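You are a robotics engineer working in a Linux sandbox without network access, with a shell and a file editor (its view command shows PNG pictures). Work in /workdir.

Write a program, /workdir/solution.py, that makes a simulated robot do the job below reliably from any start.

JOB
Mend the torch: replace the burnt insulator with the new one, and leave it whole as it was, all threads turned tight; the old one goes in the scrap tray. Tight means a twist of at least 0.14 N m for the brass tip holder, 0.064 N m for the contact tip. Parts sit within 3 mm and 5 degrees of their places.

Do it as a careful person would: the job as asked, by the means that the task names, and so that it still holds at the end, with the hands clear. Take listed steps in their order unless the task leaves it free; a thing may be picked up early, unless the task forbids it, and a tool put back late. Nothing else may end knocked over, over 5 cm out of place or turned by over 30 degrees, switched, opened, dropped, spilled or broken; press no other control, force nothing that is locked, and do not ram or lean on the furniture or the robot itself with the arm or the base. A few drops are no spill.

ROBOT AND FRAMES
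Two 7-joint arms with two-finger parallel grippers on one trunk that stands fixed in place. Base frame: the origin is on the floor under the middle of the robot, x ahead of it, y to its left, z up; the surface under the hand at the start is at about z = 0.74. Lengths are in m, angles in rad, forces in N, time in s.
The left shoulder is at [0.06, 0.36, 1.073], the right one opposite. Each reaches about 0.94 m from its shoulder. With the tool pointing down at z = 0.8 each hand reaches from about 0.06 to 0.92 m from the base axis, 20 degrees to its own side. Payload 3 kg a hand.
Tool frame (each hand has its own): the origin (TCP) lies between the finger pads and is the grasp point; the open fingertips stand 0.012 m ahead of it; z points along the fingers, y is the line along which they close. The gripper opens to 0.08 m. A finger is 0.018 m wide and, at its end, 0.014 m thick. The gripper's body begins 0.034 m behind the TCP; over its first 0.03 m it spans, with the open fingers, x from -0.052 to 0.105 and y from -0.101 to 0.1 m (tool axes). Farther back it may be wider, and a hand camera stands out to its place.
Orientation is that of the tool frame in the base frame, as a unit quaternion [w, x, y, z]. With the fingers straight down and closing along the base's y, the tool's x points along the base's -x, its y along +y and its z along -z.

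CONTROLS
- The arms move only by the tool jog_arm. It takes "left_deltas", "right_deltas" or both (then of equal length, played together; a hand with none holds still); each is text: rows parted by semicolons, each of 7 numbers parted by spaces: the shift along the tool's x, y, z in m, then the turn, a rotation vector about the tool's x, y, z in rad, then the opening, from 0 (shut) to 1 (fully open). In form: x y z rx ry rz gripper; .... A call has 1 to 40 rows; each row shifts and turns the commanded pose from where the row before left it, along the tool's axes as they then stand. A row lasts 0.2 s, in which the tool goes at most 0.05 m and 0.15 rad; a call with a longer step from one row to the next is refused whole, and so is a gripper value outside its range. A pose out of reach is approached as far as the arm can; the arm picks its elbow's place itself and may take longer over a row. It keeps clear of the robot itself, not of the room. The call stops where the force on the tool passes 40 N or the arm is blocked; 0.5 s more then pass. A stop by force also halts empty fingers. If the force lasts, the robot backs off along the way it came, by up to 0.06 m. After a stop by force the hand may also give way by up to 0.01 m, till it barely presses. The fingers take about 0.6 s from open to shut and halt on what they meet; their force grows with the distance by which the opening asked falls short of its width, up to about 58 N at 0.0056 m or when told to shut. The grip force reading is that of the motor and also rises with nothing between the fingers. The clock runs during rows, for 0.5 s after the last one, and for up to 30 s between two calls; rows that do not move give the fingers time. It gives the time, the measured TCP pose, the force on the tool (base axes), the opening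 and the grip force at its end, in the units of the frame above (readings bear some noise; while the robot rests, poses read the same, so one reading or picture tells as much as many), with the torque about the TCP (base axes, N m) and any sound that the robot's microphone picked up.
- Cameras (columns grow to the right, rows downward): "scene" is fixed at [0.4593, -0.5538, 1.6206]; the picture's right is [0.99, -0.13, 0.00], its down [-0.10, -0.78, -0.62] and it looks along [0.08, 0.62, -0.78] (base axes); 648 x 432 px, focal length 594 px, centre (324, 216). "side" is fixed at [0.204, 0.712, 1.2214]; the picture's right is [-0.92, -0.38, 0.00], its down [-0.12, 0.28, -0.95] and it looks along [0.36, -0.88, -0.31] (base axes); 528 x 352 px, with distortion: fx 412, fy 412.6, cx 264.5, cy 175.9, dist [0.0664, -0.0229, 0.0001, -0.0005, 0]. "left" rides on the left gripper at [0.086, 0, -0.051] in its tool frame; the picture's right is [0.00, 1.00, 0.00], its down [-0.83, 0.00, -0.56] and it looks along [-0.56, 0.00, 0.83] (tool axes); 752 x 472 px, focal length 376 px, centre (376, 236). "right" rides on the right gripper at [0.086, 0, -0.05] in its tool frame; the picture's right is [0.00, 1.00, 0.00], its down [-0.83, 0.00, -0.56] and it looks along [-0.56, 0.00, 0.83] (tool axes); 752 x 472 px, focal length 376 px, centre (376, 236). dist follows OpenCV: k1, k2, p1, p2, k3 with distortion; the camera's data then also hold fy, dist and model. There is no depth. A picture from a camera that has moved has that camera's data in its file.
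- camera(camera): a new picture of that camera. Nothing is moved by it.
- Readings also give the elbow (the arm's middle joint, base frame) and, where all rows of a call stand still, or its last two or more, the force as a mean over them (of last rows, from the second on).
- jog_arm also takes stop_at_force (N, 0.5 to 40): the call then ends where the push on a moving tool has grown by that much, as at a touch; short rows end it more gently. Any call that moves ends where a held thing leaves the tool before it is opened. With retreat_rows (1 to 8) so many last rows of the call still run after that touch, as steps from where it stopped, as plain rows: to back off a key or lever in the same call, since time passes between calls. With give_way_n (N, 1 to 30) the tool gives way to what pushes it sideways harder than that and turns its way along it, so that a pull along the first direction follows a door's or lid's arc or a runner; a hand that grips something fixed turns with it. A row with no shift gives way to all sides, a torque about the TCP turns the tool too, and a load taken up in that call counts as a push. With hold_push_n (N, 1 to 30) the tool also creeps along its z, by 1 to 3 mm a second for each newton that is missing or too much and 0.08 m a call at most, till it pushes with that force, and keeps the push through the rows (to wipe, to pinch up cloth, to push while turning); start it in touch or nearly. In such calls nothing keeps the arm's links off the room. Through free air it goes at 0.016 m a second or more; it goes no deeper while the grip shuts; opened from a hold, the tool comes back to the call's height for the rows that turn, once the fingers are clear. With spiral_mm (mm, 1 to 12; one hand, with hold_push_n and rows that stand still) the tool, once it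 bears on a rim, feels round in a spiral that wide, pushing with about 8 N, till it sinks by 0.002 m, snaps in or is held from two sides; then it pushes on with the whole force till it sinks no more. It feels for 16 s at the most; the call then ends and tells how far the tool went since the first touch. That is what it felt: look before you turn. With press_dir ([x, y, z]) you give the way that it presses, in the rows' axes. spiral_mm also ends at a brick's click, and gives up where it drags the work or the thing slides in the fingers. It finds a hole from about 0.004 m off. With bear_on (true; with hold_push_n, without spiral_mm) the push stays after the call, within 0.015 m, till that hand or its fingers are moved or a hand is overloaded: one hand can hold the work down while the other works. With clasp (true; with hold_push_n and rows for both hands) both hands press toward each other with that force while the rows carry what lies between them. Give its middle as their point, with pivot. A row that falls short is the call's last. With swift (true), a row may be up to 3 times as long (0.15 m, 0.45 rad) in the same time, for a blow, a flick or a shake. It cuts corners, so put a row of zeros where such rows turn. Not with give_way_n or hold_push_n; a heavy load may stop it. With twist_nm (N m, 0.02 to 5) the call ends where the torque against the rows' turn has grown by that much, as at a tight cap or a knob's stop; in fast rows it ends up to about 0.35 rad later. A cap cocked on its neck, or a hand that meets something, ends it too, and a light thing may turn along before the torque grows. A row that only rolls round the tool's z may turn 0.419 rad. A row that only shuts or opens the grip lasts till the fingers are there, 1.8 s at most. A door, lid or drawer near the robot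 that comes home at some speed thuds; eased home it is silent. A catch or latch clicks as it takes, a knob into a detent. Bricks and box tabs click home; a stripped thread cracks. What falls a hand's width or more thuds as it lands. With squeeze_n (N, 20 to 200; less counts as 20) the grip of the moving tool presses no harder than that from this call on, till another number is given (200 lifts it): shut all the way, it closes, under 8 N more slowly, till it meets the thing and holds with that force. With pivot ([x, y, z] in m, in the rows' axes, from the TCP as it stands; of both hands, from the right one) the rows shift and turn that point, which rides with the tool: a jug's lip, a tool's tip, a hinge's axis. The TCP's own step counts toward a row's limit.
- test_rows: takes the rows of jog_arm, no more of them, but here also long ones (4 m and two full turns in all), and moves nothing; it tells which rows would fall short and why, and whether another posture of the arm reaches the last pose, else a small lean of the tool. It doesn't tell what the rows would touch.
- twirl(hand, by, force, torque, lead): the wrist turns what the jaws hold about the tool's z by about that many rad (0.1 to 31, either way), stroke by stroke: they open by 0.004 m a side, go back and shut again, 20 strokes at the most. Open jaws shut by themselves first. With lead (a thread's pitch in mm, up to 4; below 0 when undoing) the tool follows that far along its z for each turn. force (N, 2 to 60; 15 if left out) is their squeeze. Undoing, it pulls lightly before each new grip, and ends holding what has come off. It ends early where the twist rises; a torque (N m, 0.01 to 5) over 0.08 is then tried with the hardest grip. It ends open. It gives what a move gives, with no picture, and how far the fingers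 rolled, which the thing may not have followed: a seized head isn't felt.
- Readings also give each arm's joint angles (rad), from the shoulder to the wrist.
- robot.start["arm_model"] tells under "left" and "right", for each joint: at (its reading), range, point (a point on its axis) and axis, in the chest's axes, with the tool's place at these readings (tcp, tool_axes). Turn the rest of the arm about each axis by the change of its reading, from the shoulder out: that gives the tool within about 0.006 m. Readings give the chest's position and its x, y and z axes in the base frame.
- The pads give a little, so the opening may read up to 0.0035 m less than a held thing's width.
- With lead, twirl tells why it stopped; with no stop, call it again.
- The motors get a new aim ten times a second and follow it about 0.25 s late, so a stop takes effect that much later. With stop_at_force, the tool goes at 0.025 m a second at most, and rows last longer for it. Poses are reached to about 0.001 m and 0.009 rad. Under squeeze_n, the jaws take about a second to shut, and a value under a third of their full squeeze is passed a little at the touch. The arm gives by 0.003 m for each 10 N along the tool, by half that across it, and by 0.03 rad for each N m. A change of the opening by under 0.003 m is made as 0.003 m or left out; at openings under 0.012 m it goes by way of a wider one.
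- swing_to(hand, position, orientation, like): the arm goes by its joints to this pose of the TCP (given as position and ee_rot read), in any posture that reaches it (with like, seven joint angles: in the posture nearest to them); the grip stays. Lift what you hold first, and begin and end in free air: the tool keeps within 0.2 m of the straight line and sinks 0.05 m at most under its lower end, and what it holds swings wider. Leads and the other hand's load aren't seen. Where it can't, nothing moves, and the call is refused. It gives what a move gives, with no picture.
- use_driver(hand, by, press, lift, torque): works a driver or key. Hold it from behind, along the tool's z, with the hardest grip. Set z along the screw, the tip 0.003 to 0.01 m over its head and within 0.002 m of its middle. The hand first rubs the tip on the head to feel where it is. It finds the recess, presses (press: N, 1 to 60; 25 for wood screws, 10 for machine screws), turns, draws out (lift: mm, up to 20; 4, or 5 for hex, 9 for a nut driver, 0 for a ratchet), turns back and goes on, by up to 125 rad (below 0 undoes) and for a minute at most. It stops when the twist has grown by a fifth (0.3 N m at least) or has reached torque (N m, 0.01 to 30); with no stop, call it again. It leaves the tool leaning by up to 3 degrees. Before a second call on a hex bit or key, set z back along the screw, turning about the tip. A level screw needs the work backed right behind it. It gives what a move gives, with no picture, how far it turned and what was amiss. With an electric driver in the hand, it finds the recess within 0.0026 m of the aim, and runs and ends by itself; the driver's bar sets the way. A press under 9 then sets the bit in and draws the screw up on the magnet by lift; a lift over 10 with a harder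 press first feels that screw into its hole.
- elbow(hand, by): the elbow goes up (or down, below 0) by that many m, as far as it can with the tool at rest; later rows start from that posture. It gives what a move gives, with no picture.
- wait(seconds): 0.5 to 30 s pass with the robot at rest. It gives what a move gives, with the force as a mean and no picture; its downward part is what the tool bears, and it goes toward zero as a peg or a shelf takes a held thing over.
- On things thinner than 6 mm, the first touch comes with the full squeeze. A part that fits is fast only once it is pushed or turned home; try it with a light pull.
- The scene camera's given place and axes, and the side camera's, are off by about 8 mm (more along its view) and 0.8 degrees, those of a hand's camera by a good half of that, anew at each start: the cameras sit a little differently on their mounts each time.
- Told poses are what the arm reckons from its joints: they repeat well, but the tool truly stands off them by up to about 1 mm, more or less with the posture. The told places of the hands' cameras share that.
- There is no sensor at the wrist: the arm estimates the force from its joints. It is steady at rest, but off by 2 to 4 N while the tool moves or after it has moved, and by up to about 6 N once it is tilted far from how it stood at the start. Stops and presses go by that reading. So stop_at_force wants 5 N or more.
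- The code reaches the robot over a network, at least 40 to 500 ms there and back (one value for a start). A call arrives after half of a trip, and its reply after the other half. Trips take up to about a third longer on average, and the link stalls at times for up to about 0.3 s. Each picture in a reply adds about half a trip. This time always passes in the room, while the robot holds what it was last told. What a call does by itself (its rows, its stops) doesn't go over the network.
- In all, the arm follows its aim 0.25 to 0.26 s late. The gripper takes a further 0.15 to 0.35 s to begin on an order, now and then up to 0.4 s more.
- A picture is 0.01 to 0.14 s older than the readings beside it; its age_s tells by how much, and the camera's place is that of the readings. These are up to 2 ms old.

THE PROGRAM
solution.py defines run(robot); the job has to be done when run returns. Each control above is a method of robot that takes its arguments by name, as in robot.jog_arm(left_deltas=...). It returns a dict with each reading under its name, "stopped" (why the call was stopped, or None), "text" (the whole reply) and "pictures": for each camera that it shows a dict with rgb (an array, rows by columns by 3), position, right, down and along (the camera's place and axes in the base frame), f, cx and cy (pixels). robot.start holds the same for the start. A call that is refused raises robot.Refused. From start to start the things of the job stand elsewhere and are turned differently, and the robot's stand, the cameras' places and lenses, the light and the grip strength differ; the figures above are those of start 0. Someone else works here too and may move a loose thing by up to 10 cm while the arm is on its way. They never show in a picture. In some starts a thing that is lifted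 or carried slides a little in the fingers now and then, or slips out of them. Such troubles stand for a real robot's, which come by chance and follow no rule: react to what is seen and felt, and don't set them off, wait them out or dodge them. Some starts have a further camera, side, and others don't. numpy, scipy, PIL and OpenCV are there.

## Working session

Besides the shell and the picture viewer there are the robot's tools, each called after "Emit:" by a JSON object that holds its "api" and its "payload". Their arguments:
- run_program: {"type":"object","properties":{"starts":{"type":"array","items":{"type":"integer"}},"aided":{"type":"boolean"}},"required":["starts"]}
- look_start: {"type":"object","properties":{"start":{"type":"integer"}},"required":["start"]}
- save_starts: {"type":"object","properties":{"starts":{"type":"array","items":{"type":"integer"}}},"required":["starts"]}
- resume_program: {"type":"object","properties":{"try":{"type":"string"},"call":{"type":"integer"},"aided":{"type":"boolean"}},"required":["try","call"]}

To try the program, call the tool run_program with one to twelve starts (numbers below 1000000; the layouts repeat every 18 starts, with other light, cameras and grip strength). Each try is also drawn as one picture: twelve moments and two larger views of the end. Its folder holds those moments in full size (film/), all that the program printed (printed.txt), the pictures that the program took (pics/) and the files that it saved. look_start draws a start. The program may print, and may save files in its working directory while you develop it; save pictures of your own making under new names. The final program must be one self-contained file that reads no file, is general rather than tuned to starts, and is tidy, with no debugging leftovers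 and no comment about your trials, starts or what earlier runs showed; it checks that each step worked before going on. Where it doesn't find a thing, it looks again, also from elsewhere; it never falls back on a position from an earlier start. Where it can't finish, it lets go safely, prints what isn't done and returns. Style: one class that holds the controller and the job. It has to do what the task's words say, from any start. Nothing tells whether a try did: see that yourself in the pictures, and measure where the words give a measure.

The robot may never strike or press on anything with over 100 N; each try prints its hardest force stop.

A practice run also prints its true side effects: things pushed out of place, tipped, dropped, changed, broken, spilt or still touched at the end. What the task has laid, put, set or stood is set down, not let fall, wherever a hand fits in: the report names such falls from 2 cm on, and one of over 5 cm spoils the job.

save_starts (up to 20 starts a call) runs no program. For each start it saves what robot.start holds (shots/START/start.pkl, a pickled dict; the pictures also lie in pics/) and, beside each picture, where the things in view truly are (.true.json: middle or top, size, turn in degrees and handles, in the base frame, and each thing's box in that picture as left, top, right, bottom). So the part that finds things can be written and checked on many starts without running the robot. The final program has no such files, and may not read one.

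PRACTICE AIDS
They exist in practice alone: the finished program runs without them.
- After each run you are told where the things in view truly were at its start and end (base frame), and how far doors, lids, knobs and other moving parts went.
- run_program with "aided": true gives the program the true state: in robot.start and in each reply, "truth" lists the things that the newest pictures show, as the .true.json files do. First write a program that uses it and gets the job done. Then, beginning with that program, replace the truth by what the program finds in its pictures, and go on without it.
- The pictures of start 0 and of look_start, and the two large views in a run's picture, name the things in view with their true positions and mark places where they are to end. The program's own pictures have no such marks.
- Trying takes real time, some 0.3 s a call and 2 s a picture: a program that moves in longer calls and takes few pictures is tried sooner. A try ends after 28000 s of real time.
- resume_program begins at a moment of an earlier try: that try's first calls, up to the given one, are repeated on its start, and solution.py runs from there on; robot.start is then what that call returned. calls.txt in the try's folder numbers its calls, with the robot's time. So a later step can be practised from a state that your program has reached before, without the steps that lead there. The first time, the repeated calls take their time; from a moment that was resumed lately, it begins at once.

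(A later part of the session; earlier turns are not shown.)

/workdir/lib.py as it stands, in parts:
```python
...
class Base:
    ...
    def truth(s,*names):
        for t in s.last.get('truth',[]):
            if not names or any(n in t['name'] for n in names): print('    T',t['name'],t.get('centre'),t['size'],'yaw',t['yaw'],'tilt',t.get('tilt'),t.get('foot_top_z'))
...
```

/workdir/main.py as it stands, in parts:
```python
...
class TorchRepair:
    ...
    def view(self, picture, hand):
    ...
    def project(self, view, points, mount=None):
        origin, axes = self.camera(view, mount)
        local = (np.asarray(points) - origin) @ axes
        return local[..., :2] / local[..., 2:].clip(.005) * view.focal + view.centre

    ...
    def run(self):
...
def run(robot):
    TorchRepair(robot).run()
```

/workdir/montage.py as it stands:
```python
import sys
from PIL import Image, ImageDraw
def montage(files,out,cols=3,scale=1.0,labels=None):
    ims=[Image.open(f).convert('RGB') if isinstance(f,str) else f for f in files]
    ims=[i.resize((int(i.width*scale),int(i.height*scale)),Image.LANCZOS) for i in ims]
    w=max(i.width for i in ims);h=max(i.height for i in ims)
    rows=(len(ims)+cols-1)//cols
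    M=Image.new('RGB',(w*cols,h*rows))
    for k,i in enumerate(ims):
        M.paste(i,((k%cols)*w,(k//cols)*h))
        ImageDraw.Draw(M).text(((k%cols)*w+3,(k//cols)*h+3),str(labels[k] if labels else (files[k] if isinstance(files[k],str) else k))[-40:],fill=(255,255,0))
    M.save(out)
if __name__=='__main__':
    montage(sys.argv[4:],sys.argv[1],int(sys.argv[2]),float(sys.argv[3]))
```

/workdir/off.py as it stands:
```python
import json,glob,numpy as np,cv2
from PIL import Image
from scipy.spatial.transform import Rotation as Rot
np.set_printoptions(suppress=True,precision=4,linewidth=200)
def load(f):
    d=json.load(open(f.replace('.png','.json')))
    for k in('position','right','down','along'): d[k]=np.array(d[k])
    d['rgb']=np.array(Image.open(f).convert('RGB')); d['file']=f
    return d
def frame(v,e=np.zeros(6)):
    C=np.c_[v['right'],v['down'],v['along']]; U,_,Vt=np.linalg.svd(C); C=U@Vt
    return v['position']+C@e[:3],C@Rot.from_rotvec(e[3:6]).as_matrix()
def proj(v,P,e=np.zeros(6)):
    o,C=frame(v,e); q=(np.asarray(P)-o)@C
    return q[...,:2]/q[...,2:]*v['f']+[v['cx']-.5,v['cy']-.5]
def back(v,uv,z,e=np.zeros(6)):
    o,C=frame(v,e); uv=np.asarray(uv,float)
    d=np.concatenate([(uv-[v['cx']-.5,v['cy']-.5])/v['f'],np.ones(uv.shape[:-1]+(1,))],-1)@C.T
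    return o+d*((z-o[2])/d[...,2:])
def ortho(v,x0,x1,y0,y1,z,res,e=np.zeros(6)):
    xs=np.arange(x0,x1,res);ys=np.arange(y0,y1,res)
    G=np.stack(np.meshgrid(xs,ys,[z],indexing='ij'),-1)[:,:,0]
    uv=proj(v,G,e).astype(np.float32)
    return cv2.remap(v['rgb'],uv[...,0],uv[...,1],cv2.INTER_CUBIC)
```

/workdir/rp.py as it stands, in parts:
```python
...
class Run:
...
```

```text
truly, at the end (base frame, m): new insulator middle [0.66, -0.19, 0.758], turned -26.0 degrees; steel nozzle ring middle [0.621, -0.188, 0.753], turned -101.0 degrees; gas diffuser middle [0.641, -0.355, 0.786], turned -91.0 degrees; brass tip holder middle [0.641, -0.355, 0.764], turned -9.0 degrees; gas nozzle middle [0.482, -0.14, 0.754], turned -88.0 degrees; burnt insulator middle [0.623, -0.19, 0.769], turned -90.0 degrees; torch scrap top [0.661, 0.133, 0.744], turned 159.0 degrees; leaflet middle [0.977, -0.01, 0.873], turned -78.0 degrees; scrap tray middle [0.661, 0.133, 0.755], turned 159.0 degrees
482, -0.14, 0.754], 90), ([0.482, -0.14, 0.754], 90), ([0.482, -0.14, 0.754], 90)]
PULL 0.0036000000000000476 2.8
DROP tip holder rack [ 0.64  -0.356  0.783] [([0.641, -0.355, 0.764], 0), ([0.641, -0.355, 0.764], 0), ([0.641, -0.355, 0.764], 0), ([0.641, -0.355, 0.764], 0), ([0.641, -0.355, 0.764], 0)]
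DROP diffuser rack [ 0.64  -0.358  0.781] [([0.641, -0.355, 0.786], 1), ([0.641, -0.355, 0.786], 1), ([0.641, -0.355, 0.786], 1), ([0.641, -0.355, 0.786], 1), ([0.641, -0.355, 0.786], 1)]
  [164 t=271] ['run', '_exp', 'set_gap'] ['heard: thud'] 
DROP nozzle ring plate [ 0.638 -0.19   0.904] [([0.621, -0.188, 0.753], 180), ([0.621, -0.188, 0.753], 180), ([0.621, -0.188, 0.753], 180), ([0.621, -0.188, 0.753], 180), ([0.621, -0.188, 0.753], 180)]
  [196 t=324] ['run', '_exp', 'set_gap'] ['heard: thud'] 
DROP burnt insulator plate [ 0.623 -0.19   0.904] [([0.623, -0.19, 0.769], 0), ([0.623, -0.19, 0.769], 0), ([0.623, -0.19, 0.769], 0), ([0.623, -0.19, 0.769], 0), ([0.623, -0.19, 0.769], 0)]
COARSE [ 0.6767 -0.2238  0.74  ]
BORE [ 0.6776 -0.2248  0.0078] 59 0.22415223311922128
BORE [ 0.6776 -0.2249  0.0078] 64 0.2755836438236541
LOCATED new insulator [ 0.6776 -0.2249  0.74  ] [0. 0. 1.] 0.0009613413062434805
PLAN namespace(hand='right', pose=array([ 0.6776, -0.2249,  0.767 ,  1.6   ,  0.    ]), width=np.float64(0.0208), gap=np.float64(0.032799999999999996), plain=np.False_, merit=np.float64(0.003), clearance=np.float64(0.012098396132569446))
SET new insulator -0.00019999999999997797 [ 0.0003 -0.      0.0003 -0.0005 -0.0002] 0.0457514509857194
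COARSE [ 0.5412 -0.0399  0.74  ]
BORE [ 0.5406 -0.0398  0.0079] 64 0.362924510446884
BORE [ 0.5406 -0.0398  0.0079] 60 0.26162157206788617
LOCATED new insulator [ 0.5406 -0.0398  0.74  ] [0. 0. 1.] 0.0002961891573916087
PLAN namespace(hand='right', pose=array([ 0.5406, -0.0398,  0.755 ,  1.4   ,  0.    ]), width=np.float64(0.027), gap=np.float64(0.039), plain=np.True_, merit=np.float64(0.007), clearance=np.float64(0.018000000000000016))
  [255 t=432] ['run', '_exp', 'set_gap'] ['heard: thud'] 
DROP new insulator plate [ 0.634 -0.19   0.904] [([0.66, -0.19, 0.758], 180), ([0.66, -0.19, 0.758], 180), ([0.66, -0.19, 0.758], 180), ([0.66, -0.19, 0.758], 180), ([0.66, -0.19, 0.758], 180)]
calls 272 time 463.2 cpu 24.435333366 axis [ 0.6403 -0.1499] torch [ 0.6409 -0.1493 -0.0015] rack [ 0.6404 -0.3696  1.5711] mount {'left': array([0., 0., 0., 0., 0., 0.]), 'right': array([-0.0054, -0.0005,  0.0168,  0.0032, -0.0034,  0.0006])}

start 23: the program ran to its end; ended at 468 s after 246 calls; force stops 0; side effects: torch burnt on the floor; torch burnt was dropped, not set down; picture: runs/018_start23/film.png
truly, at the start (base frame, m): new insulator middle [0.418, -0.139, 0.75], turned 39.0 degrees; steel nozzle ring middle [0.59, -0.2, 0.861], turned -90.0 degrees; contact tip middle [0.59, -0.2, 0.917], turned -90.0 degrees; gas nozzle middle [0.59, -0.2, 0.902], turned -90.0 degrees; burnt insulator middle [0.59, -0.2, 0.855], turned -90.0 degrees; torch scrap top [0.687, 0.051, 0.744], turned -47.0 degrees
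truly, at the end (base frame, m): new insulator middle [0.525, -0.243, 0.75], turned 39.0 degrees; steel nozzle ring middle [0.501, -0.376, 0.745], turned -90.0 degrees; brass tip holder middle [0.525, -0.315, 0.752], turned -11.0 degrees; contact tip middle [0.525, -0.315, 0.774], turned -11.0 degrees; gas nozzle middle [0.525, -0.21, 0.774], turned -91.0 degrees; burnt insulator middle [0.763, -1.121, 0.01], turned 102.0 degrees; torch scrap top [0.687, 0.051, 0.744], turned -47.0 degrees; scrap tray middle [0.687, 0.051, 0.755], turned -47.0 degrees; leaflet middle [0.908, -0.058, 0.873], turned -87.0 degrees
ROUGH [ 0.0006 -0.0017  0.0073 -0.0059 -0.0022 -0.0008  0.5903 -0.4199  1.5709  0.59   -0.2     0.59   -0.2    -0.0349]
FINE [ 0.0005 -0.0014  0.007  -0.0053 -0.0018 -0.0008  0.5903 -0.4199  1.5709  0.5901 -0.2001  0.5909 -0.1998 -0.001 ] [540. 413. 103.]
  [34 t=64] ['_exp', 'take_off', 'go'] ['heard: pop'] 
  [42 t=72] ['run', '_exp', 'set_gap'] ['heard: thud'] 
DROP gas nozzle table [ 0.525 -0.211  0.948] [([0.525, -0.21, 0.776], 0), ([0.525, -0.21, 0.774], 0), ([0.525, -0.21, 0.774], 0), ([0.525, -0.21, 0.774], 0), ([0.525, -0.21, 0.774], 0)]
PULL 0.0045000000000000595 0.3
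DROP tip holder low [ 0.525 -0.316  0.801] [([0.525, -0.315, 0.752], 0), ([0.525, -0.315, 0.752], 0), ([0.525, -0.315, 0.752], 0), ([0.525, -0.315, 0.752], 0), ([0.525, -0.315, 0.752], 0)]
DROP diffuser rack [ 0.59  -0.317  0.779] [([0.589, -0.34, 0.762], 90), ([0.589, -0.34, 0.762], 90), ([0.589, -0.34, 0.762], 90), ([0.589, -0.34, 0.762], 90), ([0.589, -0.34, 0.762], 90)]
  [165 t=302] ['run', '_exp', 'set_gap'] ['heard: thud'] 
DROP nozzle ring low [ 0.525 -0.377  0.825] [([0.501, -0.376, 0.745], 180), ([0.501, -0.376, 0.745], 180), ([0.501, -0.376, 0.745], 180), ([0.501, -0.376, 0.745], 180), ([0.501, -0.376, 0.745], 180)]
  [199 t=367] ['run', '_exp', 'set_gap'] ['heard: thud'] 
  [201 t=370] ['_run_code', '<module>', 'run'] ['heard: thud, thud'] 
DROP burnt insulator plate [ 0.582 -0.24   0.904] [([0.685, -0.391, 0.755], 129), ([0.699, -0.832, 0.754], 90), ([0.763, -1.121, 0.01], 180), ([0.763, -1.121, 0.01], 180), ([0.763, -1.121, 0.01], 180)]
COARSE [ 0.418  -0.1385  0.74  ]
BORE [ 0.4177 -0.1392  0.0079] 64 0.2741671126596019
BORE [ 0.4178 -0.1392  0.0079] 64 0.2192323924818494
LOCATED new insulator [ 0.4178 -0.1392  0.74  ] [0. 0. 1.] 0.0006566223693743237
PLAN namespace(hand='right', pose=array([ 0.4178, -0.1392,  0.755 ,  1.4   ,  0.    ]), width=np.float64(0.027), gap=np.float64(0.039), plain=np.True_, merit=np.float64(0.007), clearance=np.float64(0.017475935441104165))
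DROP new insulator low [ 0.525 -0.244  0.813] [([0.525, -0.243, 0.75], 0), ([0.525, -0.243, 0.75], 0), ([0.525, -0.243, 0.75], 0), ([0.525, -0.243, 0.75], 0), ([0.525, -0.243, 0.75], 0)]
calls 246 time 467.2 cpu 19.539240063 axis [ 0.5901 -0.2001] torch [ 0.5909 -0.1998 -0.001 ] rack [ 0.5903 -0.4199  1.5709] mount {'left': array([0., 0., 0., 0., 0., 0.]), 'right': array([ 0.0005, -0.0014,  0.007 , -0.0053, -0.0018, -0.0008])}

start 24: the program ran to its end; ended at 419 s after 256 calls; force stops 0; side effects: torch burnt was dropped, not set down; picture: runs/018_start24/film.png
truly, at the start (base frame, m): new insulator middle [0.589, -0.105, 0.75], turned 4.0 degrees; steel nozzle ring middle [0.64, -0.2, 0.861], turned -90.0 degrees; contact tip middle [0.64, -0.2, 0.917], turned -90.0 degrees; gas nozzle middle [0.64, -0.2, 0.902], turned -90.0 degrees; burnt insulator middle [0.64, -0.2, 0.855], turned -90.0 degrees; torch scrap top [0.714, 0.103, 0.744], turned -66.0 degrees; scrap tray middle [0.714, 0.103, 0.755], turned -66.0 degrees
truly, at the end (base frame, m): new insulator middle [0.638, -0.336, 0.766], turned 5.0 degrees; steel nozzle ring middle [0.574, -0.2, 0.745], turned -90.0 degrees; gas diffuser middle [0.588, -0.24, 0.749], turned -97.0 degrees; brass tip holder middle [0.644, -0.24, 0.76], turned -14.0 degrees; contact tip middle [0.644, -0.24, 0.782], turned -14.0 degrees; gas nozzle middle [0.677, -0.227, 0.761], turned 14.0 degrees; burnt insulator middle [0.571, -0.223, 0.756], turned -70.0 degrees; torch scrap top [0.714, 0.103, 0.744], turned -66.0 degrees; leaflet middle [0.948, -0.255, 0.873], turned -78.0 degrees
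ROUGH [ 0.0003  0.0022 -0.0069  0.0028  0.006  -0.0096  0.6398 -0.4206  1.5715  0.64   -0.2     0.64   -0.2    -0.0349]
FINE [ 0.0001  0.0023 -0.0069  0.0029  0.0068 -0.0087  0.6398 -0.4205  1.5712  0.6399 -0.2005  0.6404 -0.2003 -0.002 ] [556. 429. 103.]
  [33 t=53] ['_exp', 'take_off', 'go'] ['heard: pop'] 
  [41 t=60] ['run', '_exp', 'set_gap'] ['heard: thud'] 
DROP gas nozzle plate [ 0.628 -0.24   0.948] [([0.607, -0.225, 0.784], 36), ([0.677, -0.227, 0.761], 90), ([0.677, -0.227, 0.761], 90), ([0.677, -0.227, 0.761], 90), ([0.677, -0.227, 0.761], 90)]
PULL 0.0031999999999999806 1.1
  [92 t=143] ['run', '_exp', 'set_gap'] ['heard: thud'] 
DROP tip holder plate [ 0.634 -0.24   0.904] [([0.644, -0.24, 0.76], 0), ([0.644, -0.24, 0.76], 0), ([0.644, -0.24, 0.76], 0), ([0.644, -0.24, 0.76], 0), ([0.644, -0.24, 0.76], 0)]
  [125 t=193] ['run', '_exp', 'set_gap'] ['heard: thud, thud'] 
DROP diffuser plate [ 0.631 -0.24   0.904] [([0.579, -0.235, 0.749], 179), ([0.586, -0.236, 0.749], 180), ([0.586, -0.236, 0.749], 180), ([0.586, -0.236, 0.749], 180), ([0.586, -0.236, 0.749], 180)]
  [158 t=244] ['run', '_exp', 'set_gap'] ['heard: thud'] 
DROP nozzle ring table [ 0.575 -0.2    0.904] [([0.574, -0.2, 0.746], 0), ([0.574, -0.2, 0.745], 0), ([0.574, -0.2, 0.745], 0), ([0.574, -0.2, 0.745], 0), ([0.574, -0.2, 0.745], 0)]
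  [195 t=305] ['run', '_exp', 'set_gap'] ['heard: thud'] 
DROP burnt insulator table [ 0.575 -0.211  0.904] [([0.571, -0.223, 0.756], 35), ([0.571, -0.223, 0.756], 35), ([0.571, -0.223, 0.756], 35), ([0.571, -0.223, 0.756], 35), ([0.571, -0.223, 0.756], 35)]
COARSE [ 0.5891 -0.1058  0.74  ]
BORE [ 0.5888 -0.1064  0.0079] 64 0.34855209255553593
BORE [ 0.5887 -0.1064  0.0079] 64 0.32226726399932226
LOCATED new insulator [ 0.5887 -0.1064  0.74  ] [0. 0. 1.] 0.00043641452262516736
PLAN namespace(hand='right', pose=array([ 0.5887, -0.1064,  0.755 ,  1.3   ,  0.    ]), width=np.float64(0.027), gap=np.float64(0.039), plain=np.True_, merit=np.float64(0.007), clearance=np.float64(0.018000000000000016))
DROP new insulator rack [ 0.64  -0.355  0.777] [([0.638, -0.336, 0.766], 90), ([0.638, -0.336, 0.766], 90), ([0.638, -0.336, 0.766], 90), ([0.638, -0.336, 0.766], 90), ([0.638, -0.336, 0.766], 90)]
calls 256 time 419.2 cpu 19.001350364 axis [ 0.6399 -0.2005] torch [ 0.6404 -0.2003 -0.002 ] rack [ 0.6398 -0.4205  1.5712] mount {'left': array([0., 0., 0., 0., 0., 0.]), 'right': array([ 0.0001,  0.0023, -0.0069,  0.0029,  0.0068, -0.0087])}

start 25: the program ran to its end; ended at 481 s after 268 calls; force stops 1, the hardest at 76 N; side effects: torch burnt was dropped, not set down; picture: runs/018_start25/film.png
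truly, at the start (base frame, m): new insulator middle [0.708, 0.0, 0.75], turned -71.0 degrees; steel nozzle ring middle [0.59, -0.15, 0.861], turned -90.0 degrees; contact tip middle [0.59, -0.15, 0.917], turned -90.0 degrees; gas nozzle middle [0.59, -0.15, 0.902], turned -90.0 degrees; burnt insulator middle [0.59, -0.15, 0.855], turned -90.0 degrees; torch scrap top [0.473, -0.043, 0.744], turned 155.0 degrees; leaflet middle [0.868, -0.008, 0.873], turned -92.0 degrees
truly, at the end (base frame, m): new insulator middle [0.517, -0.122, 0.754], turned 57.0 degrees; steel nozzle ring middle [0.543, -0.291, 0.745], turned -129.0 degrees; gas diffuser middle [0.525, -0.252, 0.749], turned -91.0 degrees; brass tip holder middle [0.525, -0.169, 0.752], turned -12.0 degrees; contact tip middle [0.525, -0.169, 0.774], turned -12.0 degrees; gas nozzle middle [0.514, -0.279, 0.774], turned -86.0 degrees; burnt insulator middle [0.531, -0.146, 0.753], turned 5.0 degrees; torch scrap top [0.472, -0.043, 0.744], turned 154.0 degrees; scrap tray middle [0.472, -0.043, 0.755], turned 154.0 degrees; leaflet middle [0.868, -0.008, 0.873], turned -92.0 degrees
 0.0049 -0.0149  0.5902 -0.3689  1.5708  0.59   -0.151   0.59   -0.151  -0.0175]
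FINE [ 0.0028 -0.001   0.0024  0.0016  0.0063 -0.0143  0.5902 -0.37    1.5706  0.5901 -0.1499  0.5906 -0.1501 -0.0017] [559. 403. 106.]
  [33 t=59] ['_exp', 'take_off', 'go'] ['heard: pop'] 
DROP gas nozzle low [ 0.525 -0.28   0.796] [([0.517, -0.28, 0.776], 5), ([0.514, -0.279, 0.774], 0), ([0.514, -0.279, 0.774], 0), ([0.514, -0.279, 0.774], 0), ([0.514, -0.279, 0.774], 0)]
PULL 0.0044999999999999485 -0.4
  [93 t=160] ['run', '_exp', 'set_gap'] ['heard: thud'] 
DROP tip holder table [ 0.525 -0.169  0.904] [([0.525, -0.169, 0.752], 0), ([0.525, -0.169, 0.752], 0), ([0.525, -0.169, 0.752], 0), ([0.525, -0.169, 0.752], 0), ([0.525, -0.169, 0.752], 0)]
DROP diffuser low [ 0.525 -0.252  0.771] [([0.525, -0.252, 0.749], 0), ([0.525, -0.252, 0.749], 0), ([0.525, -0.252, 0.749], 0), ([0.525, -0.252, 0.749], 0), ([0.525, -0.252, 0.749], 0)]
  [164 t=291] ['_exp', 'travel', 'go'] [] stopped in row 5 (right hand): the force on the tool passed its limit at 76 N (the reading
the right hand met something on its way
DROP nozzle ring low [ 0.525 -0.283  0.791] [([0.543, -0.291, 0.745], 180), ([0.543, -0.291, 0.745], 180), ([0.543, -0.291, 0.745], 180), ([0.543, -0.291, 0.745], 180), ([0.543, -0.291, 0.745], 180)]
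  [201 t=350] ['run', '_exp', 'set_gap'] ['heard: thud'] 
DROP burnt insulator table [ 0.525 -0.145  0.904] [([0.528, -0.142, 0.754], 90), ([0.528, -0.142, 0.754], 90), ([0.528, -0.142, 0.754], 90), ([0.528, -0.142, 0.754], 90), ([0.528, -0.142, 0.754], 90)]
COARSE [0.7078 0.     0.74  ]
BORE [ 0.7081 -0.      0.0078] 64 0.26335103462240483
BORE [ 0.7081 -0.      0.0078] 64 0.25296438882866606
LOCATED new insulator [ 0.7081 -0.      0.74  ] [0. 0. 1.] 0.0005391571940851261
PLAN namespace(hand='right', pose=array([ 0.7081, -0.    ,  0.755 ,  0.2   ,  0.    ]), width=np.float64(0.027), gap=np.float64(0.039), plain=np.True_, merit=np.float64(0.007), clearance=np.float64(0.017087021043816708))
  [245 t=442] ['run', '_exp', 'set_gap'] ['heard: thud'] 
DROP new insulator table [ 0.525 -0.157  0.904] [([0.517, -0.122, 0.754], 90), ([0.517, -0.122, 0.754], 90), ([0.517, -0.122, 0.754], 90), ([0.517, -0.122, 0.754], 90), ([0.517, -0.122, 0.754], 90)]
calls 268 time 481.0 cpu 19.485289688 axis [ 0.5901 -0.1499] torch [ 0.5906 -0.1501 -0.0017] rack [ 0.5902 -0.37    1.5706] mount {'left': array([0., 0., 0., 0., 0., 0.]), 'right': array([ 0.0028, -0.001 ,  0.0024,  0.0016,  0.0063, -0.0143])}

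start 26: the program ran to its end; ended at 455 s after 252 calls; force stops 1, the hardest at 40 N; side effects: torch burnt was dropped, not set down; picture: runs/018_start26/film.png
truly, at the start (base frame, m): new insulator middle [0.48, -0.104, 0.75], turned -26.0 degrees; steel nozzle ring middle [0.64, -0.15, 0.861], turned -90.0 degrees; contact tip middle [0.64, -0.15, 0.917], turned -90.0 degrees; gas nozzle middle [0.64, -0.15, 0.902], turned -90.0 degrees; burnt insulator middle [0.64, -0.15, 0.855], turned -90.0 degrees; torch scrap top [0.551, 0.011, 0.744], turned -107.0 degrees; scrap tray middle [0.551, 0.011, 0.755], turned -107.0 degrees
truly, at the end (base frame, m): new insulator middle [0.57, -0.365, 0.75], turned 19.0 degrees; steel nozzle ring middle [0.638, -0.364, 0.757], turned -89.0 degrees; gas diffuser middle [0.674, -0.405, 0.75], turned 71.0 degrees; brass tip holder middle [0.576, -0.191, 0.752], turned -11.0 degrees; contact tip middle [0.576, -0.191, 0.774], turned -11.0 degrees; gas nozzle middle [0.602, -0.136, 0.76], turned 137.0 degrees; burnt insulator middle [0.576, -0.29, 0.75], turned -92.0 degrees; torch scrap top [0.551, 0.011, 0.744], turned -107.0 degrees; scrap tray middle [0.551, 0.011, 0.755], turned -107.0 degrees
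ROUGH [ 0.0004  0.0004 -0.0009 -0.0011 -0.0011 -0.0041  0.64   -0.3698  1.5708  0.64   -0.15    0.64   -0.15   -0.0175]
FINE [ 0.0001  0.0007 -0.0008 -0.0002  0.     -0.0035  0.64   -0.3698  1.5707  0.6402 -0.1502  0.6406 -0.1496 -0.0028] [549. 427. 110.]
  [34 t=56] ['_exp', 'take_off', 'go'] ['heard: pop'] 
  [42 t=64] ['run', '_exp', 'set_gap'] ['heard: thud'] 
DROP gas nozzle table [ 0.575 -0.174  0.948] [([0.607, -0.161, 0.768], 70), ([0.602, -0.136, 0.76], 79), ([0.602, -0.136, 0.76], 79), ([0.602, -0.136, 0.76], 79), ([0.602, -0.136, 0.76], 79)]
PULL 0.0024000000000000687 3.2
  [92 t=153] ['run', '_exp', 'set_gap'] ['heard: thud'] 
DROP tip holder table [ 0.575 -0.191  0.904] [([0.576, -0.191, 0.752], 0), ([0.576, -0.191, 0.752], 0), ([0.576, -0.191, 0.752], 0), ([0.576, -0.191, 0.752], 0), ([0.576, -0.191, 0.752], 0)]
  [127 t=211] ['run', '_exp', 'set_gap'] ['heard: thud'] 
DROP diffuser plate [ 0.628 -0.19   0.904] [([0.674, -0.405, 0.75], 90), ([0.674, -0.405, 0.75], 90), ([0.674, -0.405, 0.75], 90), ([0.674, -0.405, 0.75], 90), ([0.674, -0.405, 0.75], 90)]
DROP nozzle ring rack [ 0.64  -0.364  0.776] [([0.638, -0.364, 0.757], 0), ([0.638, -0.364, 0.757], 0), ([0.638, -0.364, 0.757], 0), ([0.638, -0.364, 0.757], 0), ([0.638, -0.364, 0.757], 0)]
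  [185 t=324] ['take', 'lower', 'go'] [] stopped in row 10 (right hand): the force on the tool passed its limit at 40 N (the readin
DROP burnt insulator low [ 0.575 -0.292  0.82 ] [([0.576, -0.29, 0.75], 0), ([0.576, -0.29, 0.75], 0), ([0.576, -0.29, 0.75], 0), ([0.576, -0.29, 0.75], 0), ([0.576, -0.29, 0.75], 0)]
COARSE [ 0.4809 -0.1033  0.74  ]
BORE [ 0.4803 -0.1037  0.0079] 64 0.268335382754305
BORE [ 0.4803 -0.1037  0.0079] 64 0.20900520323072663
LOCATED new insulator [ 0.4803 -0.1037  0.74  ] [0. 0. 1.] 0.0005200398642700418
PLAN namespace(hand='right', pose=array([ 0.4803, -0.1037,  0.755 ,  0.9   ,  0.    ]), width=np.float64(0.027), gap=np.float64(0.039), plain=np.True_, merit=np.float64(0.007), clearance=np.float64(0.018000000000000016))
DROP new insulator low [ 0.575 -0.298  0.827] [([0.57, -0.365, 0.75], 180), ([0.57, -0.365, 0.75], 180), ([0.57, -0.365, 0.75], 180), ([0.57, -0.365, 0.75], 180), ([0.57, -0.365, 0.75], 180)]
calls 252 time 454.8 cpu 18.948792991 axis [ 0.6402 -0.1502] torch [ 0.6406 -0.1496 -0.0028] rack [ 0.64   -0.3698  1.5707] mount {'left': array([0., 0., 0., 0., 0., 0.]), 'right': array([ 0.0001,  0.0007, -0.0008, -0.0002,  0.    , -0.0035])}

start 28: the program ran to its end; ended at 570 s after 289 calls; force stops 0; side effects: none; picture: runs/018_start28/film.png
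truly, at the start (base frame, m): new insulator middle [0.75, -0.093, 0.755], turned -74.0 degrees; steel nozzle ring middle [0.64, -0.15, 0.861], turned -90.0 degrees; contact tip middle [0.64, -0.15, 0.917], turned -90.0 degrees; gas nozzle middle [0.64, -0.15, 0.902], turned -90.0 degrees; burnt insulator middle [0.64, -0.15, 0.855], turned -90.0 degrees; torch scrap top [0.554, 0.045, 0.744], turned 75.0 degrees
truly, at the end (base frame, m): new insulator middle [0.75, -0.093, 0.755], turned -74.0 degrees; steel nozzle ring middle [0.646, -0.447, 0.757], turned -76.0 degrees; gas diffuser middle [0.627, -0.224, 0.75], turned -177.0 degrees; brass tip holder middle [0.471, -0.435, 0.749], turned -58.0 degrees; contact tip middle [0.492, -0.43, 0.748], turned -58.0 degrees; gas nozzle middle [0.8, -0.218, 0.753], turned -100.0 degrees; burnt insulator middle [0.575, -0.174, 0.75], turned -90.0 degrees; torch scrap top [0.554, 0.045, 0.744], turned 75.0 degrees
ace(hand='right', pose=array([ 0.4768, -0.4358,  0.7594,  1.8287,  0.    ]), width=np.float64(0.027), gap=np.float64(0.039), plain=np.False_, merit=np.float64(0.007), clearance=np.float64(0.04443848132223516))
  [245 t=471] ['take', 'lower', 'go'] [] stopped in row 14 (right hand): the force on the tool changed by as much as was asked; the
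  [246 t=473] ['take', 'lower', 'go'] [] stopped in row 2 (right hand): the force on the tool changed by as much as was asked; the 
LOCATED new insulator [ 0.4758 -0.4244  0.7489] [ 0.058  -0.9768  0.2064] 0.001182526123455761
PLAN namespace(hand='right', pose=array([ 0.4762, -0.4303,  0.7592,  1.6301,  0.    ]), width=np.float64(0.027), gap=np.float64(0.039), plain=np.False_, merit=np.float64(0.007), clearance=np.float64(0.04304948142657605))
  [259 t=503] ['take', 'lower', 'go'] [] stopped in row 14 (right hand): the force on the tool changed by as much as was asked; the
  [260 t=504] ['take', 'lower', 'go'] [] stopped in row 2 (right hand): the force on the tool changed by as much as was asked; the 
LOCATED new insulator [ 0.4762 -0.4415  0.7533] [-0.2509  0.8748 -0.4144] 0.0013452293506949814
PLAN namespace(hand='right', pose=array([ 0.4747, -0.4362,  0.7598,  1.8501,  0.    ]), width=np.float64(0.027), gap=np.float64(0.039), plain=np.False_, merit=np.float64(0.007), clearance=np.float64(0.04694007124242239))
  [273 t=535] ['take', 'lower', 'go'] [] stopped in row 15 (right hand): the force on the tool changed by as much as was asked; the
  [274 t=536] ['take', 'lower', 'go'] [] stopped in row 2 (right hand): the force on the tool changed by as much as was asked; the 
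LOCATED new insulator [ 0.4719 -0.4252  0.7485] [ 0.1063 -0.9517  0.288 ] 0.0011351895611427436
PLAN namespace(hand='right', pose=array([ 0.4725, -0.4309,  0.7593,  1.6821,  0.    ]), width=np.float64(0.027), gap=np.float64(0.039), plain=np.False_, merit=np.float64(0.007), clearance=np.float64(0.0436156827730001))
  [287 t=567] ['take', 'lower', 'go'] [] stopped in row 14 (right hand): the force on the tool changed by as much as was asked; the
  [288 t=568] ['take', 'lower', 'go'] [] stopped in row 2 (right hand): the force on the tool changed by as much as was asked; the 
the new insulator could not be picked up
calls 289 time 570.2 cpu 16.979759908 axis [ 0.6401 -0.149 ] torch [ 0.6404 -0.1487  0.0005] rack [ 0.6403 -0.3688  1.5728] mount {'left': array([0., 0., 0., 0., 0., 0.]), 'right': array([-0.0039, -0.0038,  0.0007,  0.004 , -0.0068,  0.0009])}

start 31: the program ran to its end; ended at 444 s after 250 calls; force stops 0; side effects: torch nozzle on the floor; torch burnt was dropped, not set down; picture: runs/018_start31/film.png
truly, at the start (base frame, m): new insulator middle [0.56, 0.028, 0.75], turned 100.0 degrees; steel nozzle ring middle [0.64, -0.1, 0.861], turned -90.0 degrees; contact tip middle [0.64, -0.1, 0.917], turned -90.0 degrees; gas nozzle middle [0.64, -0.1, 0.902], turned -90.0 degrees; burnt insulator middle [0.64, -0.1, 0.855], turned -90.0 degrees; torch scrap top [0.613, 0.185, 0.744], turned -82.0 degrees; scrap tray middle [0.613, 0.185, 0.755], turned -82.0 degrees
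truly, at the end (base frame, m): new insulator middle [0.647, -0.351, 0.772], turned 143.0 degrees; steel nozzle ring middle [0.645, -0.355, 0.757], turned 92.0 degrees; gas diffuser middle [0.639, -0.38, 0.761], turned -90.0 degrees; brass tip holder middle [0.576, -0.121, 0.752], turned -12.0 degrees; contact tip middle [0.576, -0.121, 0.774], turned -12.0 degrees; gas nozzle middle [0.686, -0.982, 0.014], turned -46.0 degrees; burnt insulator middle [0.712, -0.166, 0.75], turned -90.0 degrees; torch scrap top [0.613, 0.185, 0.744], turned -82.0 degrees
ROUGH [ 0.0008  0.0003 -0.0037 -0.0008  0.0024 -0.0051  0.64   -0.3198  1.5703  0.64   -0.1     0.64   -0.1    -0.0349]
FINE [ 0.0005  0.0005 -0.0037 -0.0003  0.0033 -0.0048  0.64   -0.3198  1.5703  0.6401 -0.1     0.6407 -0.0997 -0.0021] [564. 445. 100.]
  [32 t=54] ['_exp', 'take_off', 'go'] ['heard: pop'] 
  [40 t=62] ['run', '_exp', 'set_gap'] ['heard: thud, thud'] 
  [43 t=67] ['_run_code', '<module>', 'run'] ['heard: thud, thud, thud, thud'] 
DROP gas nozzle plate [ 0.635 -0.14   0.948] [([0.793, -0.232, 0.754], 93), ([0.75, -0.461, 0.754], 90), ([0.703, -0.703, 0.754], 90), ([0.686, -0.982, 0.016], 88), ([0.686, -0.982, 0.014], 90)]
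PULL 0.0038000000000000256 1.1999999999999997
  [84 t=142] ['run', '_exp', 'set_gap'] ['heard: thud'] 
DROP tip holder table [ 0.575 -0.121  0.904] [([0.576, -0.121, 0.752], 0), ([0.576, -0.121, 0.752], 0), ([0.576, -0.121, 0.752], 0), ([0.576, -0.121, 0.752], 0), ([0.576, -0.121, 0.752], 0)]
DROP diffuser rack [ 0.64  -0.376  0.783] [([0.639, -0.376, 0.761], 0), ([0.639, -0.376, 0.761], 0), ([0.639, -0.376, 0.761], 0), ([0.639, -0.376, 0.761], 0), ([0.639, -0.376, 0.761], 0)]
DROP nozzle ring rack [ 0.64  -0.367  0.799] [([0.645, -0.355, 0.757], 180), ([0.645, -0.355, 0.757], 180), ([0.645, -0.355, 0.757], 180), ([0.645, -0.355, 0.757], 180), ([0.645, -0.355, 0.757], 180)]
  [190 t=332] ['run', '_exp', 'set_gap'] ['heard: thud'] 
DROP burnt insulator plate [ 0.628 -0.14   0.904] [([0.72, -0.168, 0.76], 59), ([0.712, -0.166, 0.75], 0), ([0.712, -0.166, 0.75], 0), ([0.712, -0.166, 0.75], 0), ([0.712, -0.166, 0.75], 0)]
COARSE [0.5601 0.0291 0.74  ]
BORE [0.5597 0.0287 0.0079] 64 0.3029173358313577
BORE [0.5597 0.0286 0.0079] 64 0.2592435240595461
LOCATED new insulator [0.5597 0.0286 0.74  ] [0. 0. 1.] 0.00048366425011123145
PLAN namespace(hand='right', pose=array([0.5597, 0.0286, 0.755 , 1.4   , 0.    ]), width=np.float64(0.027), gap=np.float64(0.039), plain=np.True_, merit=np.float64(0.007), clearance=np.float64(0.018000000000000016))
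DROP new insulator rack [ 0.64  -0.367  0.79 ] [([0.647, -0.351, 0.772], 81), ([0.647, -0.351, 0.772], 81), ([0.647, -0.351, 0.772], 81), ([0.647, -0.351, 0.772], 81), ([0.647, -0.351, 0.772], 81)]
calls 250 time 443.5 cpu 17.625558391 axis [ 0.6401 -0.1   ] torch [ 0.6407 -0.0997 -0.0021] rack [ 0.64   -0.3198  1.5703] mount {'left': array([0., 0., 0., 0., 0., 0.]), 'right': array([ 0.0005,  0.0005, -0.0037, -0.0003,  0.0033, -0.0048])}

start 32: the program ran to its end; ended at 490 s after 264 calls; force stops 0; side effects: torch burnt was dropped, not set down; picture: runs/018_start32/film.png
truly, at the start (base frame, m): new insulator middle [0.646, -0.101, 0.75], turned -54.0 degrees; steel nozzle ring middle [0.69, -0.2, 0.861], turned -90.0 degrees; contact tip middle [0.69, -0.2, 0.917], turned -90.0 degrees; gas nozzle middle [0.69, -0.2, 0.902], turned -90.0 degrees; burnt insulator middle [0.69, -0.2, 0.855], turned -90.0 degrees; torch scrap top [0.571, 0.04, 0.744], turned -55.0 degrees
truly, at the end (base frame, m): new insulator middle [0.721, -0.136, 0.753], turned 145.0 degrees; steel nozzle ring middle [0.593, -0.151, 0.745], turned -19.0 degrees; gas diffuser middle [0.625, -0.185, 0.749], turned -86.0 degrees; contact tip middle [0.69, -0.314, 0.766], turned -3.0 degrees; gas nozzle middle [0.625, -0.231, 0.774], turned -90.0 degrees; burnt insulator middle [0.782, -0.241, 0.762], turned -91.0 degrees; torch scrap top [0.571, 0.04, 0.744], turned -55.0 degrees; scrap tray middle [0.571, 0.04, 0.755], turned -55.0 degrees; leaflet middle [1.01, -0.214, 0.873], turned -102.0 degrees
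ROUGH [ 0.0021 -0.0049  0.0082  0.0024 -0.0079 -0.0011  0.69   -0.4186  1.5704  0.69   -0.2005  0.69   -0.2005 -0.0175]
FINE [ 0.0014 -0.0041  0.0058  0.0026 -0.0055  0.0003  0.69   -0.4197  1.5697  0.6901 -0.1999  0.6906 -0.1998 -0.0017] [539. 434. 102.]
  [35 t=64] ['_exp', 'take_off', 'go'] ['heard: pop'] 
  [43 t=72] ['run', '_exp', 'set_gap'] ['heard: thud'] 
DROP gas nozzle table [ 0.625 -0.231  0.948] [([0.625, -0.231, 0.787], 0), ([0.625, -0.231, 0.774], 0), ([0.625, -0.231, 0.774], 0), ([0.625, -0.231, 0.774], 0), ([0.625, -0.231, 0.774], 0)]
PULL 0.0030999999999999917 0.7000000000000002
DROP tip holder rack [ 0.69  -0.36   0.781] [([0.69, -0.353, 0.771], 10), ([0.69, -0.353, 0.771], 10), ([0.69, -0.353, 0.77], 10), ([0.69, -0.353, 0.77], 10), ([0.69, -0.354, 0.77], 10)]
  [126 t=231] ['run', '_exp', 'set_gap'] ['heard: thud'] 
DROP diffuser table [ 0.625 -0.192  0.904] [([0.625, -0.191, 0.749], 0), ([0.625, -0.191, 0.749], 0), ([0.625, -0.191, 0.749], 0), ([0.625, -0.191, 0.749], 0), ([0.625, -0.191, 0.749], 0)]
DROP nozzle ring table [ 0.625 -0.216  0.904] [([0.593, -0.151, 0.746], 0), ([0.593, -0.151, 0.745], 0), ([0.593, -0.151, 0.745], 0), ([0.593, -0.151, 0.745], 0), ([0.593, -0.151, 0.745], 0)]
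  [204 t=366] ['run', '_exp', 'set_gap'] ['heard: thud'] 
DROP burnt insulator plate [ 0.689 -0.24   0.904] [([0.779, -0.241, 0.764], 98), ([0.782, -0.241, 0.762], 90), ([0.782, -0.241, 0.762], 90), ([0.782, -0.241, 0.762], 90), ([0.782, -0.241, 0.762], 90)]
COARSE [ 0.6463 -0.1006  0.74  ]
BORE [ 0.6459 -0.1012  0.0078] 64 0.2182812230433349
BORE [ 0.6459 -0.1012  0.0078] 64 0.22701262875541778
LOCATED new insulator [ 0.6459 -0.1012  0.74  ] [0. 0. 1.] 0.00043909228986419935
PLAN namespace(hand='right', pose=array([ 0.6459, -0.1012,  0.755 ,  1.1   ,  0.    ]), width=np.float64(0.027), gap=np.float64(0.039), plain=np.True_, merit=np.float64(0.007), clearance=np.float64(0.012332576407821365))
  [245 t=448] ['run', '_exp', 'set_gap'] ['heard: thud'] 
DROP new insulator table [ 0.625 -0.216  0.904] [([0.651, -0.114, 0.754], 104), ([0.721, -0.136, 0.753], 109), ([0.721, -0.136, 0.753], 109), ([0.721, -0.136, 0.753], 109), ([0.721, -0.136, 0.753], 109)]
calls 264 time 489.4 cpu 19.640384899 axis [ 0.6901 -0.1999] torch [ 0.6906 -0.1998 -0.0017] rack [ 0.69   -0.4197  1.5697] mount {'left': array([0., 0., 0., 0., 0., 0.]), 'right': array([ 0.0014, -0.0041,  0.0058,  0.0026, -0.0055,  0.0003])}

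start 34: the program ran to its end; ended at 444 s after 261 calls; force stops 0; side effects: torch burnt was dropped, not set down; picture: runs/018_start34/film.png
truly, at the start (base frame, m): new insulator middle [0.488, -0.112, 0.75], turned -156.0 degrees; steel nozzle ring middle [0.59, -0.2, 0.861], turned -90.0 degrees; contact tip middle [0.59, -0.2, 0.917], turned -90.0 degrees; gas nozzle middle [0.59, -0.2, 0.902], turned -90.0 degrees; burnt insulator middle [0.59, -0.2, 0.855], turned -90.0 degrees; torch scrap top [0.517, 0.018, 0.744], turned -109.0 degrees
truly, at the end (base frame, m): new insulator middle [0.618, 0.111, 0.75], turned -178.0 degrees; steel nozzle ring middle [0.585, -0.243, 0.756], turned -91.0 degrees; gas diffuser middle [0.525, -0.188, 0.749], turned -90.0 degrees; contact tip middle [0.525, -0.324, 0.774], turned -13.0 degrees; gas nozzle middle [0.524, -0.233, 0.774], turned -90.0 degrees; burnt insulator middle [0.736, -0.264, 0.75], turned 170.0 degrees; torch scrap top [0.517, 0.018, 0.744], turned -109.0 degrees; scrap tray middle [0.517, 0.018, 0.755], turned -109.0 degrees; leaflet middle [0.909, -0.074, 0.873], turned -86.0 degrees
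ROUGH [-0.0032  0.001  -0.0113 -0.0006 -0.0023 -0.0007  0.5887 -0.4038  1.572   0.589  -0.1995  0.589  -0.1995 -0.0349]
FINE [-0.0033  0.0011 -0.0124 -0.0016 -0.0017  0.0004  0.5887 -0.404   1.5713  0.5888 -0.1996  0.5892 -0.1993 -0.0011] [475. 446. 103.]
  [34 t=59] ['_exp', 'take_off', 'go'] ['heard: pop'] 
  [42 t=66] ['run', '_exp', 'set_gap'] ['heard: thud'] 
DROP gas nozzle table [ 0.524 -0.232  0.948] [([0.524, -0.233, 0.78], 0), ([0.524, -0.233, 0.774], 0), ([0.524, -0.233, 0.774], 0), ([0.524, -0.233, 0.774], 0), ([0.524, -0.233, 0.774], 0)]
PULL 0.0034000000000000696 0.8000000000000003
DROP tip holder low [ 0.524 -0.323  0.801] [([0.525, -0.324, 0.752], 0), ([0.525, -0.324, 0.752], 0), ([0.525, -0.324, 0.752], 0), ([0.525, -0.324, 0.752], 0), ([0.525, -0.324, 0.752], 0)]
  [127 t=215] ['run', '_exp', 'set_gap'] ['heard: thud'] 
DROP diffuser table [ 0.524 -0.187  0.904] [([0.525, -0.188, 0.749], 0), ([0.525, -0.188, 0.749], 0), ([0.525, -0.188, 0.749], 0), ([0.525, -0.188, 0.749], 0), ([0.525, -0.188, 0.749], 0)]
  [166 t=279] ['run', '_exp', 'set_gap'] ['heard: thud'] 
DROP nozzle ring plate [ 0.578 -0.24   0.904] [([0.585, -0.243, 0.756], 11), ([0.585, -0.243, 0.756], 11), ([0.585, -0.243, 0.756], 11), ([0.585, -0.243, 0.756], 11), ([0.585, -0.243, 0.756], 11)]
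  [198 t=328] ['run', '_exp', 'set_gap'] ['heard: thud'] 
DROP burnt insulator plate [ 0.579 -0.24   0.904] [([0.718, -0.26, 0.756], 66), ([0.736, -0.264, 0.75], 0), ([0.736, -0.264, 0.75], 0), ([0.736, -0.264, 0.75], 0), ([0.736, -0.264, 0.75], 0)]
COARSE [ 0.4875 -0.1114  0.74  ]
BORE [ 0.4867 -0.1111  0.0079] 64 0.40376685894773245
BORE [ 0.4867 -0.1111  0.0079] 64 0.42675325773133466
LOCATED new insulator [ 0.4867 -0.1111  0.74  ] [0. 0. 1.] 0.0007694158954195153
PLAN namespace(hand='right', pose=array([ 0.4867, -0.1111,  0.755 ,  1.3   ,  0.    ]), width=np.float64(0.027), gap=np.float64(0.039), plain=np.True_, merit=np.float64(0.007), clearance=np.float64(0.01750930952940384))
  [242 t=406] ['run', '_exp', 'set_gap'] ['heard: thud'] 
DROP new insulator table [ 0.524 -0.219  0.904] [([0.595, 0.049, 0.754], 147), ([0.618, 0.111, 0.75], 0), ([0.618, 0.111, 0.75], 0), ([0.618, 0.111, 0.75], 0), ([0.618, 0.111, 0.75], 0)]
calls 261 time 443.9 cpu 21.479361921 axis [ 0.5888 -0.1996] torch [ 0.5892 -0.1993 -0.0011] rack [ 0.5887 -0.404   1.5713] mount {'left': array([0., 0., 0., 0., 0., 0.]), 'right': array([-0.0033,  0.0011, -0.0124, -0.0016, -0.0017,  0.0004])}
```

```bash
cd /workdir && python3 lg.py 18.26 180 187 burnt; cat > ds.py <<'E'
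"""dataset of dropped parts from run 018: list of cases with overview and close views"""
from rp import *
import main
NAMES={'gas nozzle':'gas nozzle','tip holder':'brass tip holder','diffuser':'gas diffuser','nozzle ring':'steel nozzle ring','burnt insulator':'burnt insulator','new insulator':'new insulator'}
def cases(starts=(18,19,20,21,23,24,25,26,28,31,32,34),run=18):
    for s in starts:
        r=Run('%d.%d'%(run,s)); L=r.L
        waits=[e['n'] for e in L if e['call']=='wait'][3::4]
        cams=[e['n'] for e in L if e['call']=='camera' and e['where'][-2:]==['_exp','look']]
        prev=cams[:3]
        for part,w in zip((main.NOZZLE,main.HOLDER,main.DIFFUSER,main.RING,main.BURNT,main.NEW),waits):
            after=[]
            for e in L[w:]:
                if any(x in e['where'] for x in('take_off','pick_up')): break
                if e['call']=='camera': after.append(e['n'])
            tr={}
            for n in [w]+after:
                for t in L[n-1]['out'].get('truth',[]): tr[t['name']]=t
            yield SimpleNamespace(run=r,start=s,part=part,before=prev,over=after[:3],close=after[3:],truth=tr.get(NAMES[part.name]),all=tr)
            prev=after[:3]
if __name__=='__main__':
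    ims=[];lab=[]
    for c in cases():
        if not c.close or not c.truth: continue
        v=c.run.view(c.close[0]); u=c.run.job.project(v,np.array(c.truth['centre']))
        ims.append(Image.fromarray(v.rgb.astype(np.uint8)).crop((u[0]-100,u[1]-100,u[0]+100,u[1]+100))); lab.append('%d %s t%d'%(c.start,c.part.name,c.truth['tilt']))
    print(len(ims))
    montage(ims[:35],'tmp/a.png',7,1,lab[:35]); montage(ims[35:],'tmp/b.png',7,1,lab[35:])
E
python3 ds.py
```

```text
180 came _run_module_as_main/_run_code/_exp      |burnt [ 641 -150  855] y-93 t0 
181 jog_ _exp/take_off/travel/go                 t316 r p[ 638.5 -363.8  929.4] y2.49 F[-2.5 -0.7  2.1] g79.9/0 |burnt [ 641 -150  855] y-93 t0 
182 jog_ _exp/take_off/travel/go                 t319 r p[ 641.9 -150.5  965.2] y1.44 F[-0.8 -0.7  1.1] g79.9/0 |burnt [ 641 -150  855] y-93 t0 
183 jog_ _exp/take_off/set_gap                   t320 r p[ 641.5 -150.3  965.1] y1.44 F[-0.9  2.1  1.1] g38.9/0 |burnt [ 641 -150  855] y-93 t0 
184 jog_ _exp/take_off/go                        t321 r p[ 641.3 -150.1  906. ] y1.44 F[-2.3  1.1  3.4] g38.9/0 |burnt [ 641 -150  855] y-93 t0 
185 jog_ _exp/take_off/take/lower/go             t324 r p[ 641.3 -150.5  858.7] y1.44 F[-2.2 -2.   3.6] g38.9/0 |burnt [ 641 -150  855] y-93 t0 STOP
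186 jog_ _exp/take_off/take/shut                 t325 r p[ 640.3 -150.4  858.6] y1.44 F[-5.2 -1.5  3.6] g25.9/44 |burnt [ 640 -150  855] y-92 t0 
187 jog_ _exp/take_off/go                        t328 r p[ 640.3 -149.9  885. ] y1.44 F[-4.6 -0.2  0. ] g25.9/44 |burnt [ 640 -150  882] y-92 t0 d[ 0.3  0.3 -0.7] 
67
```

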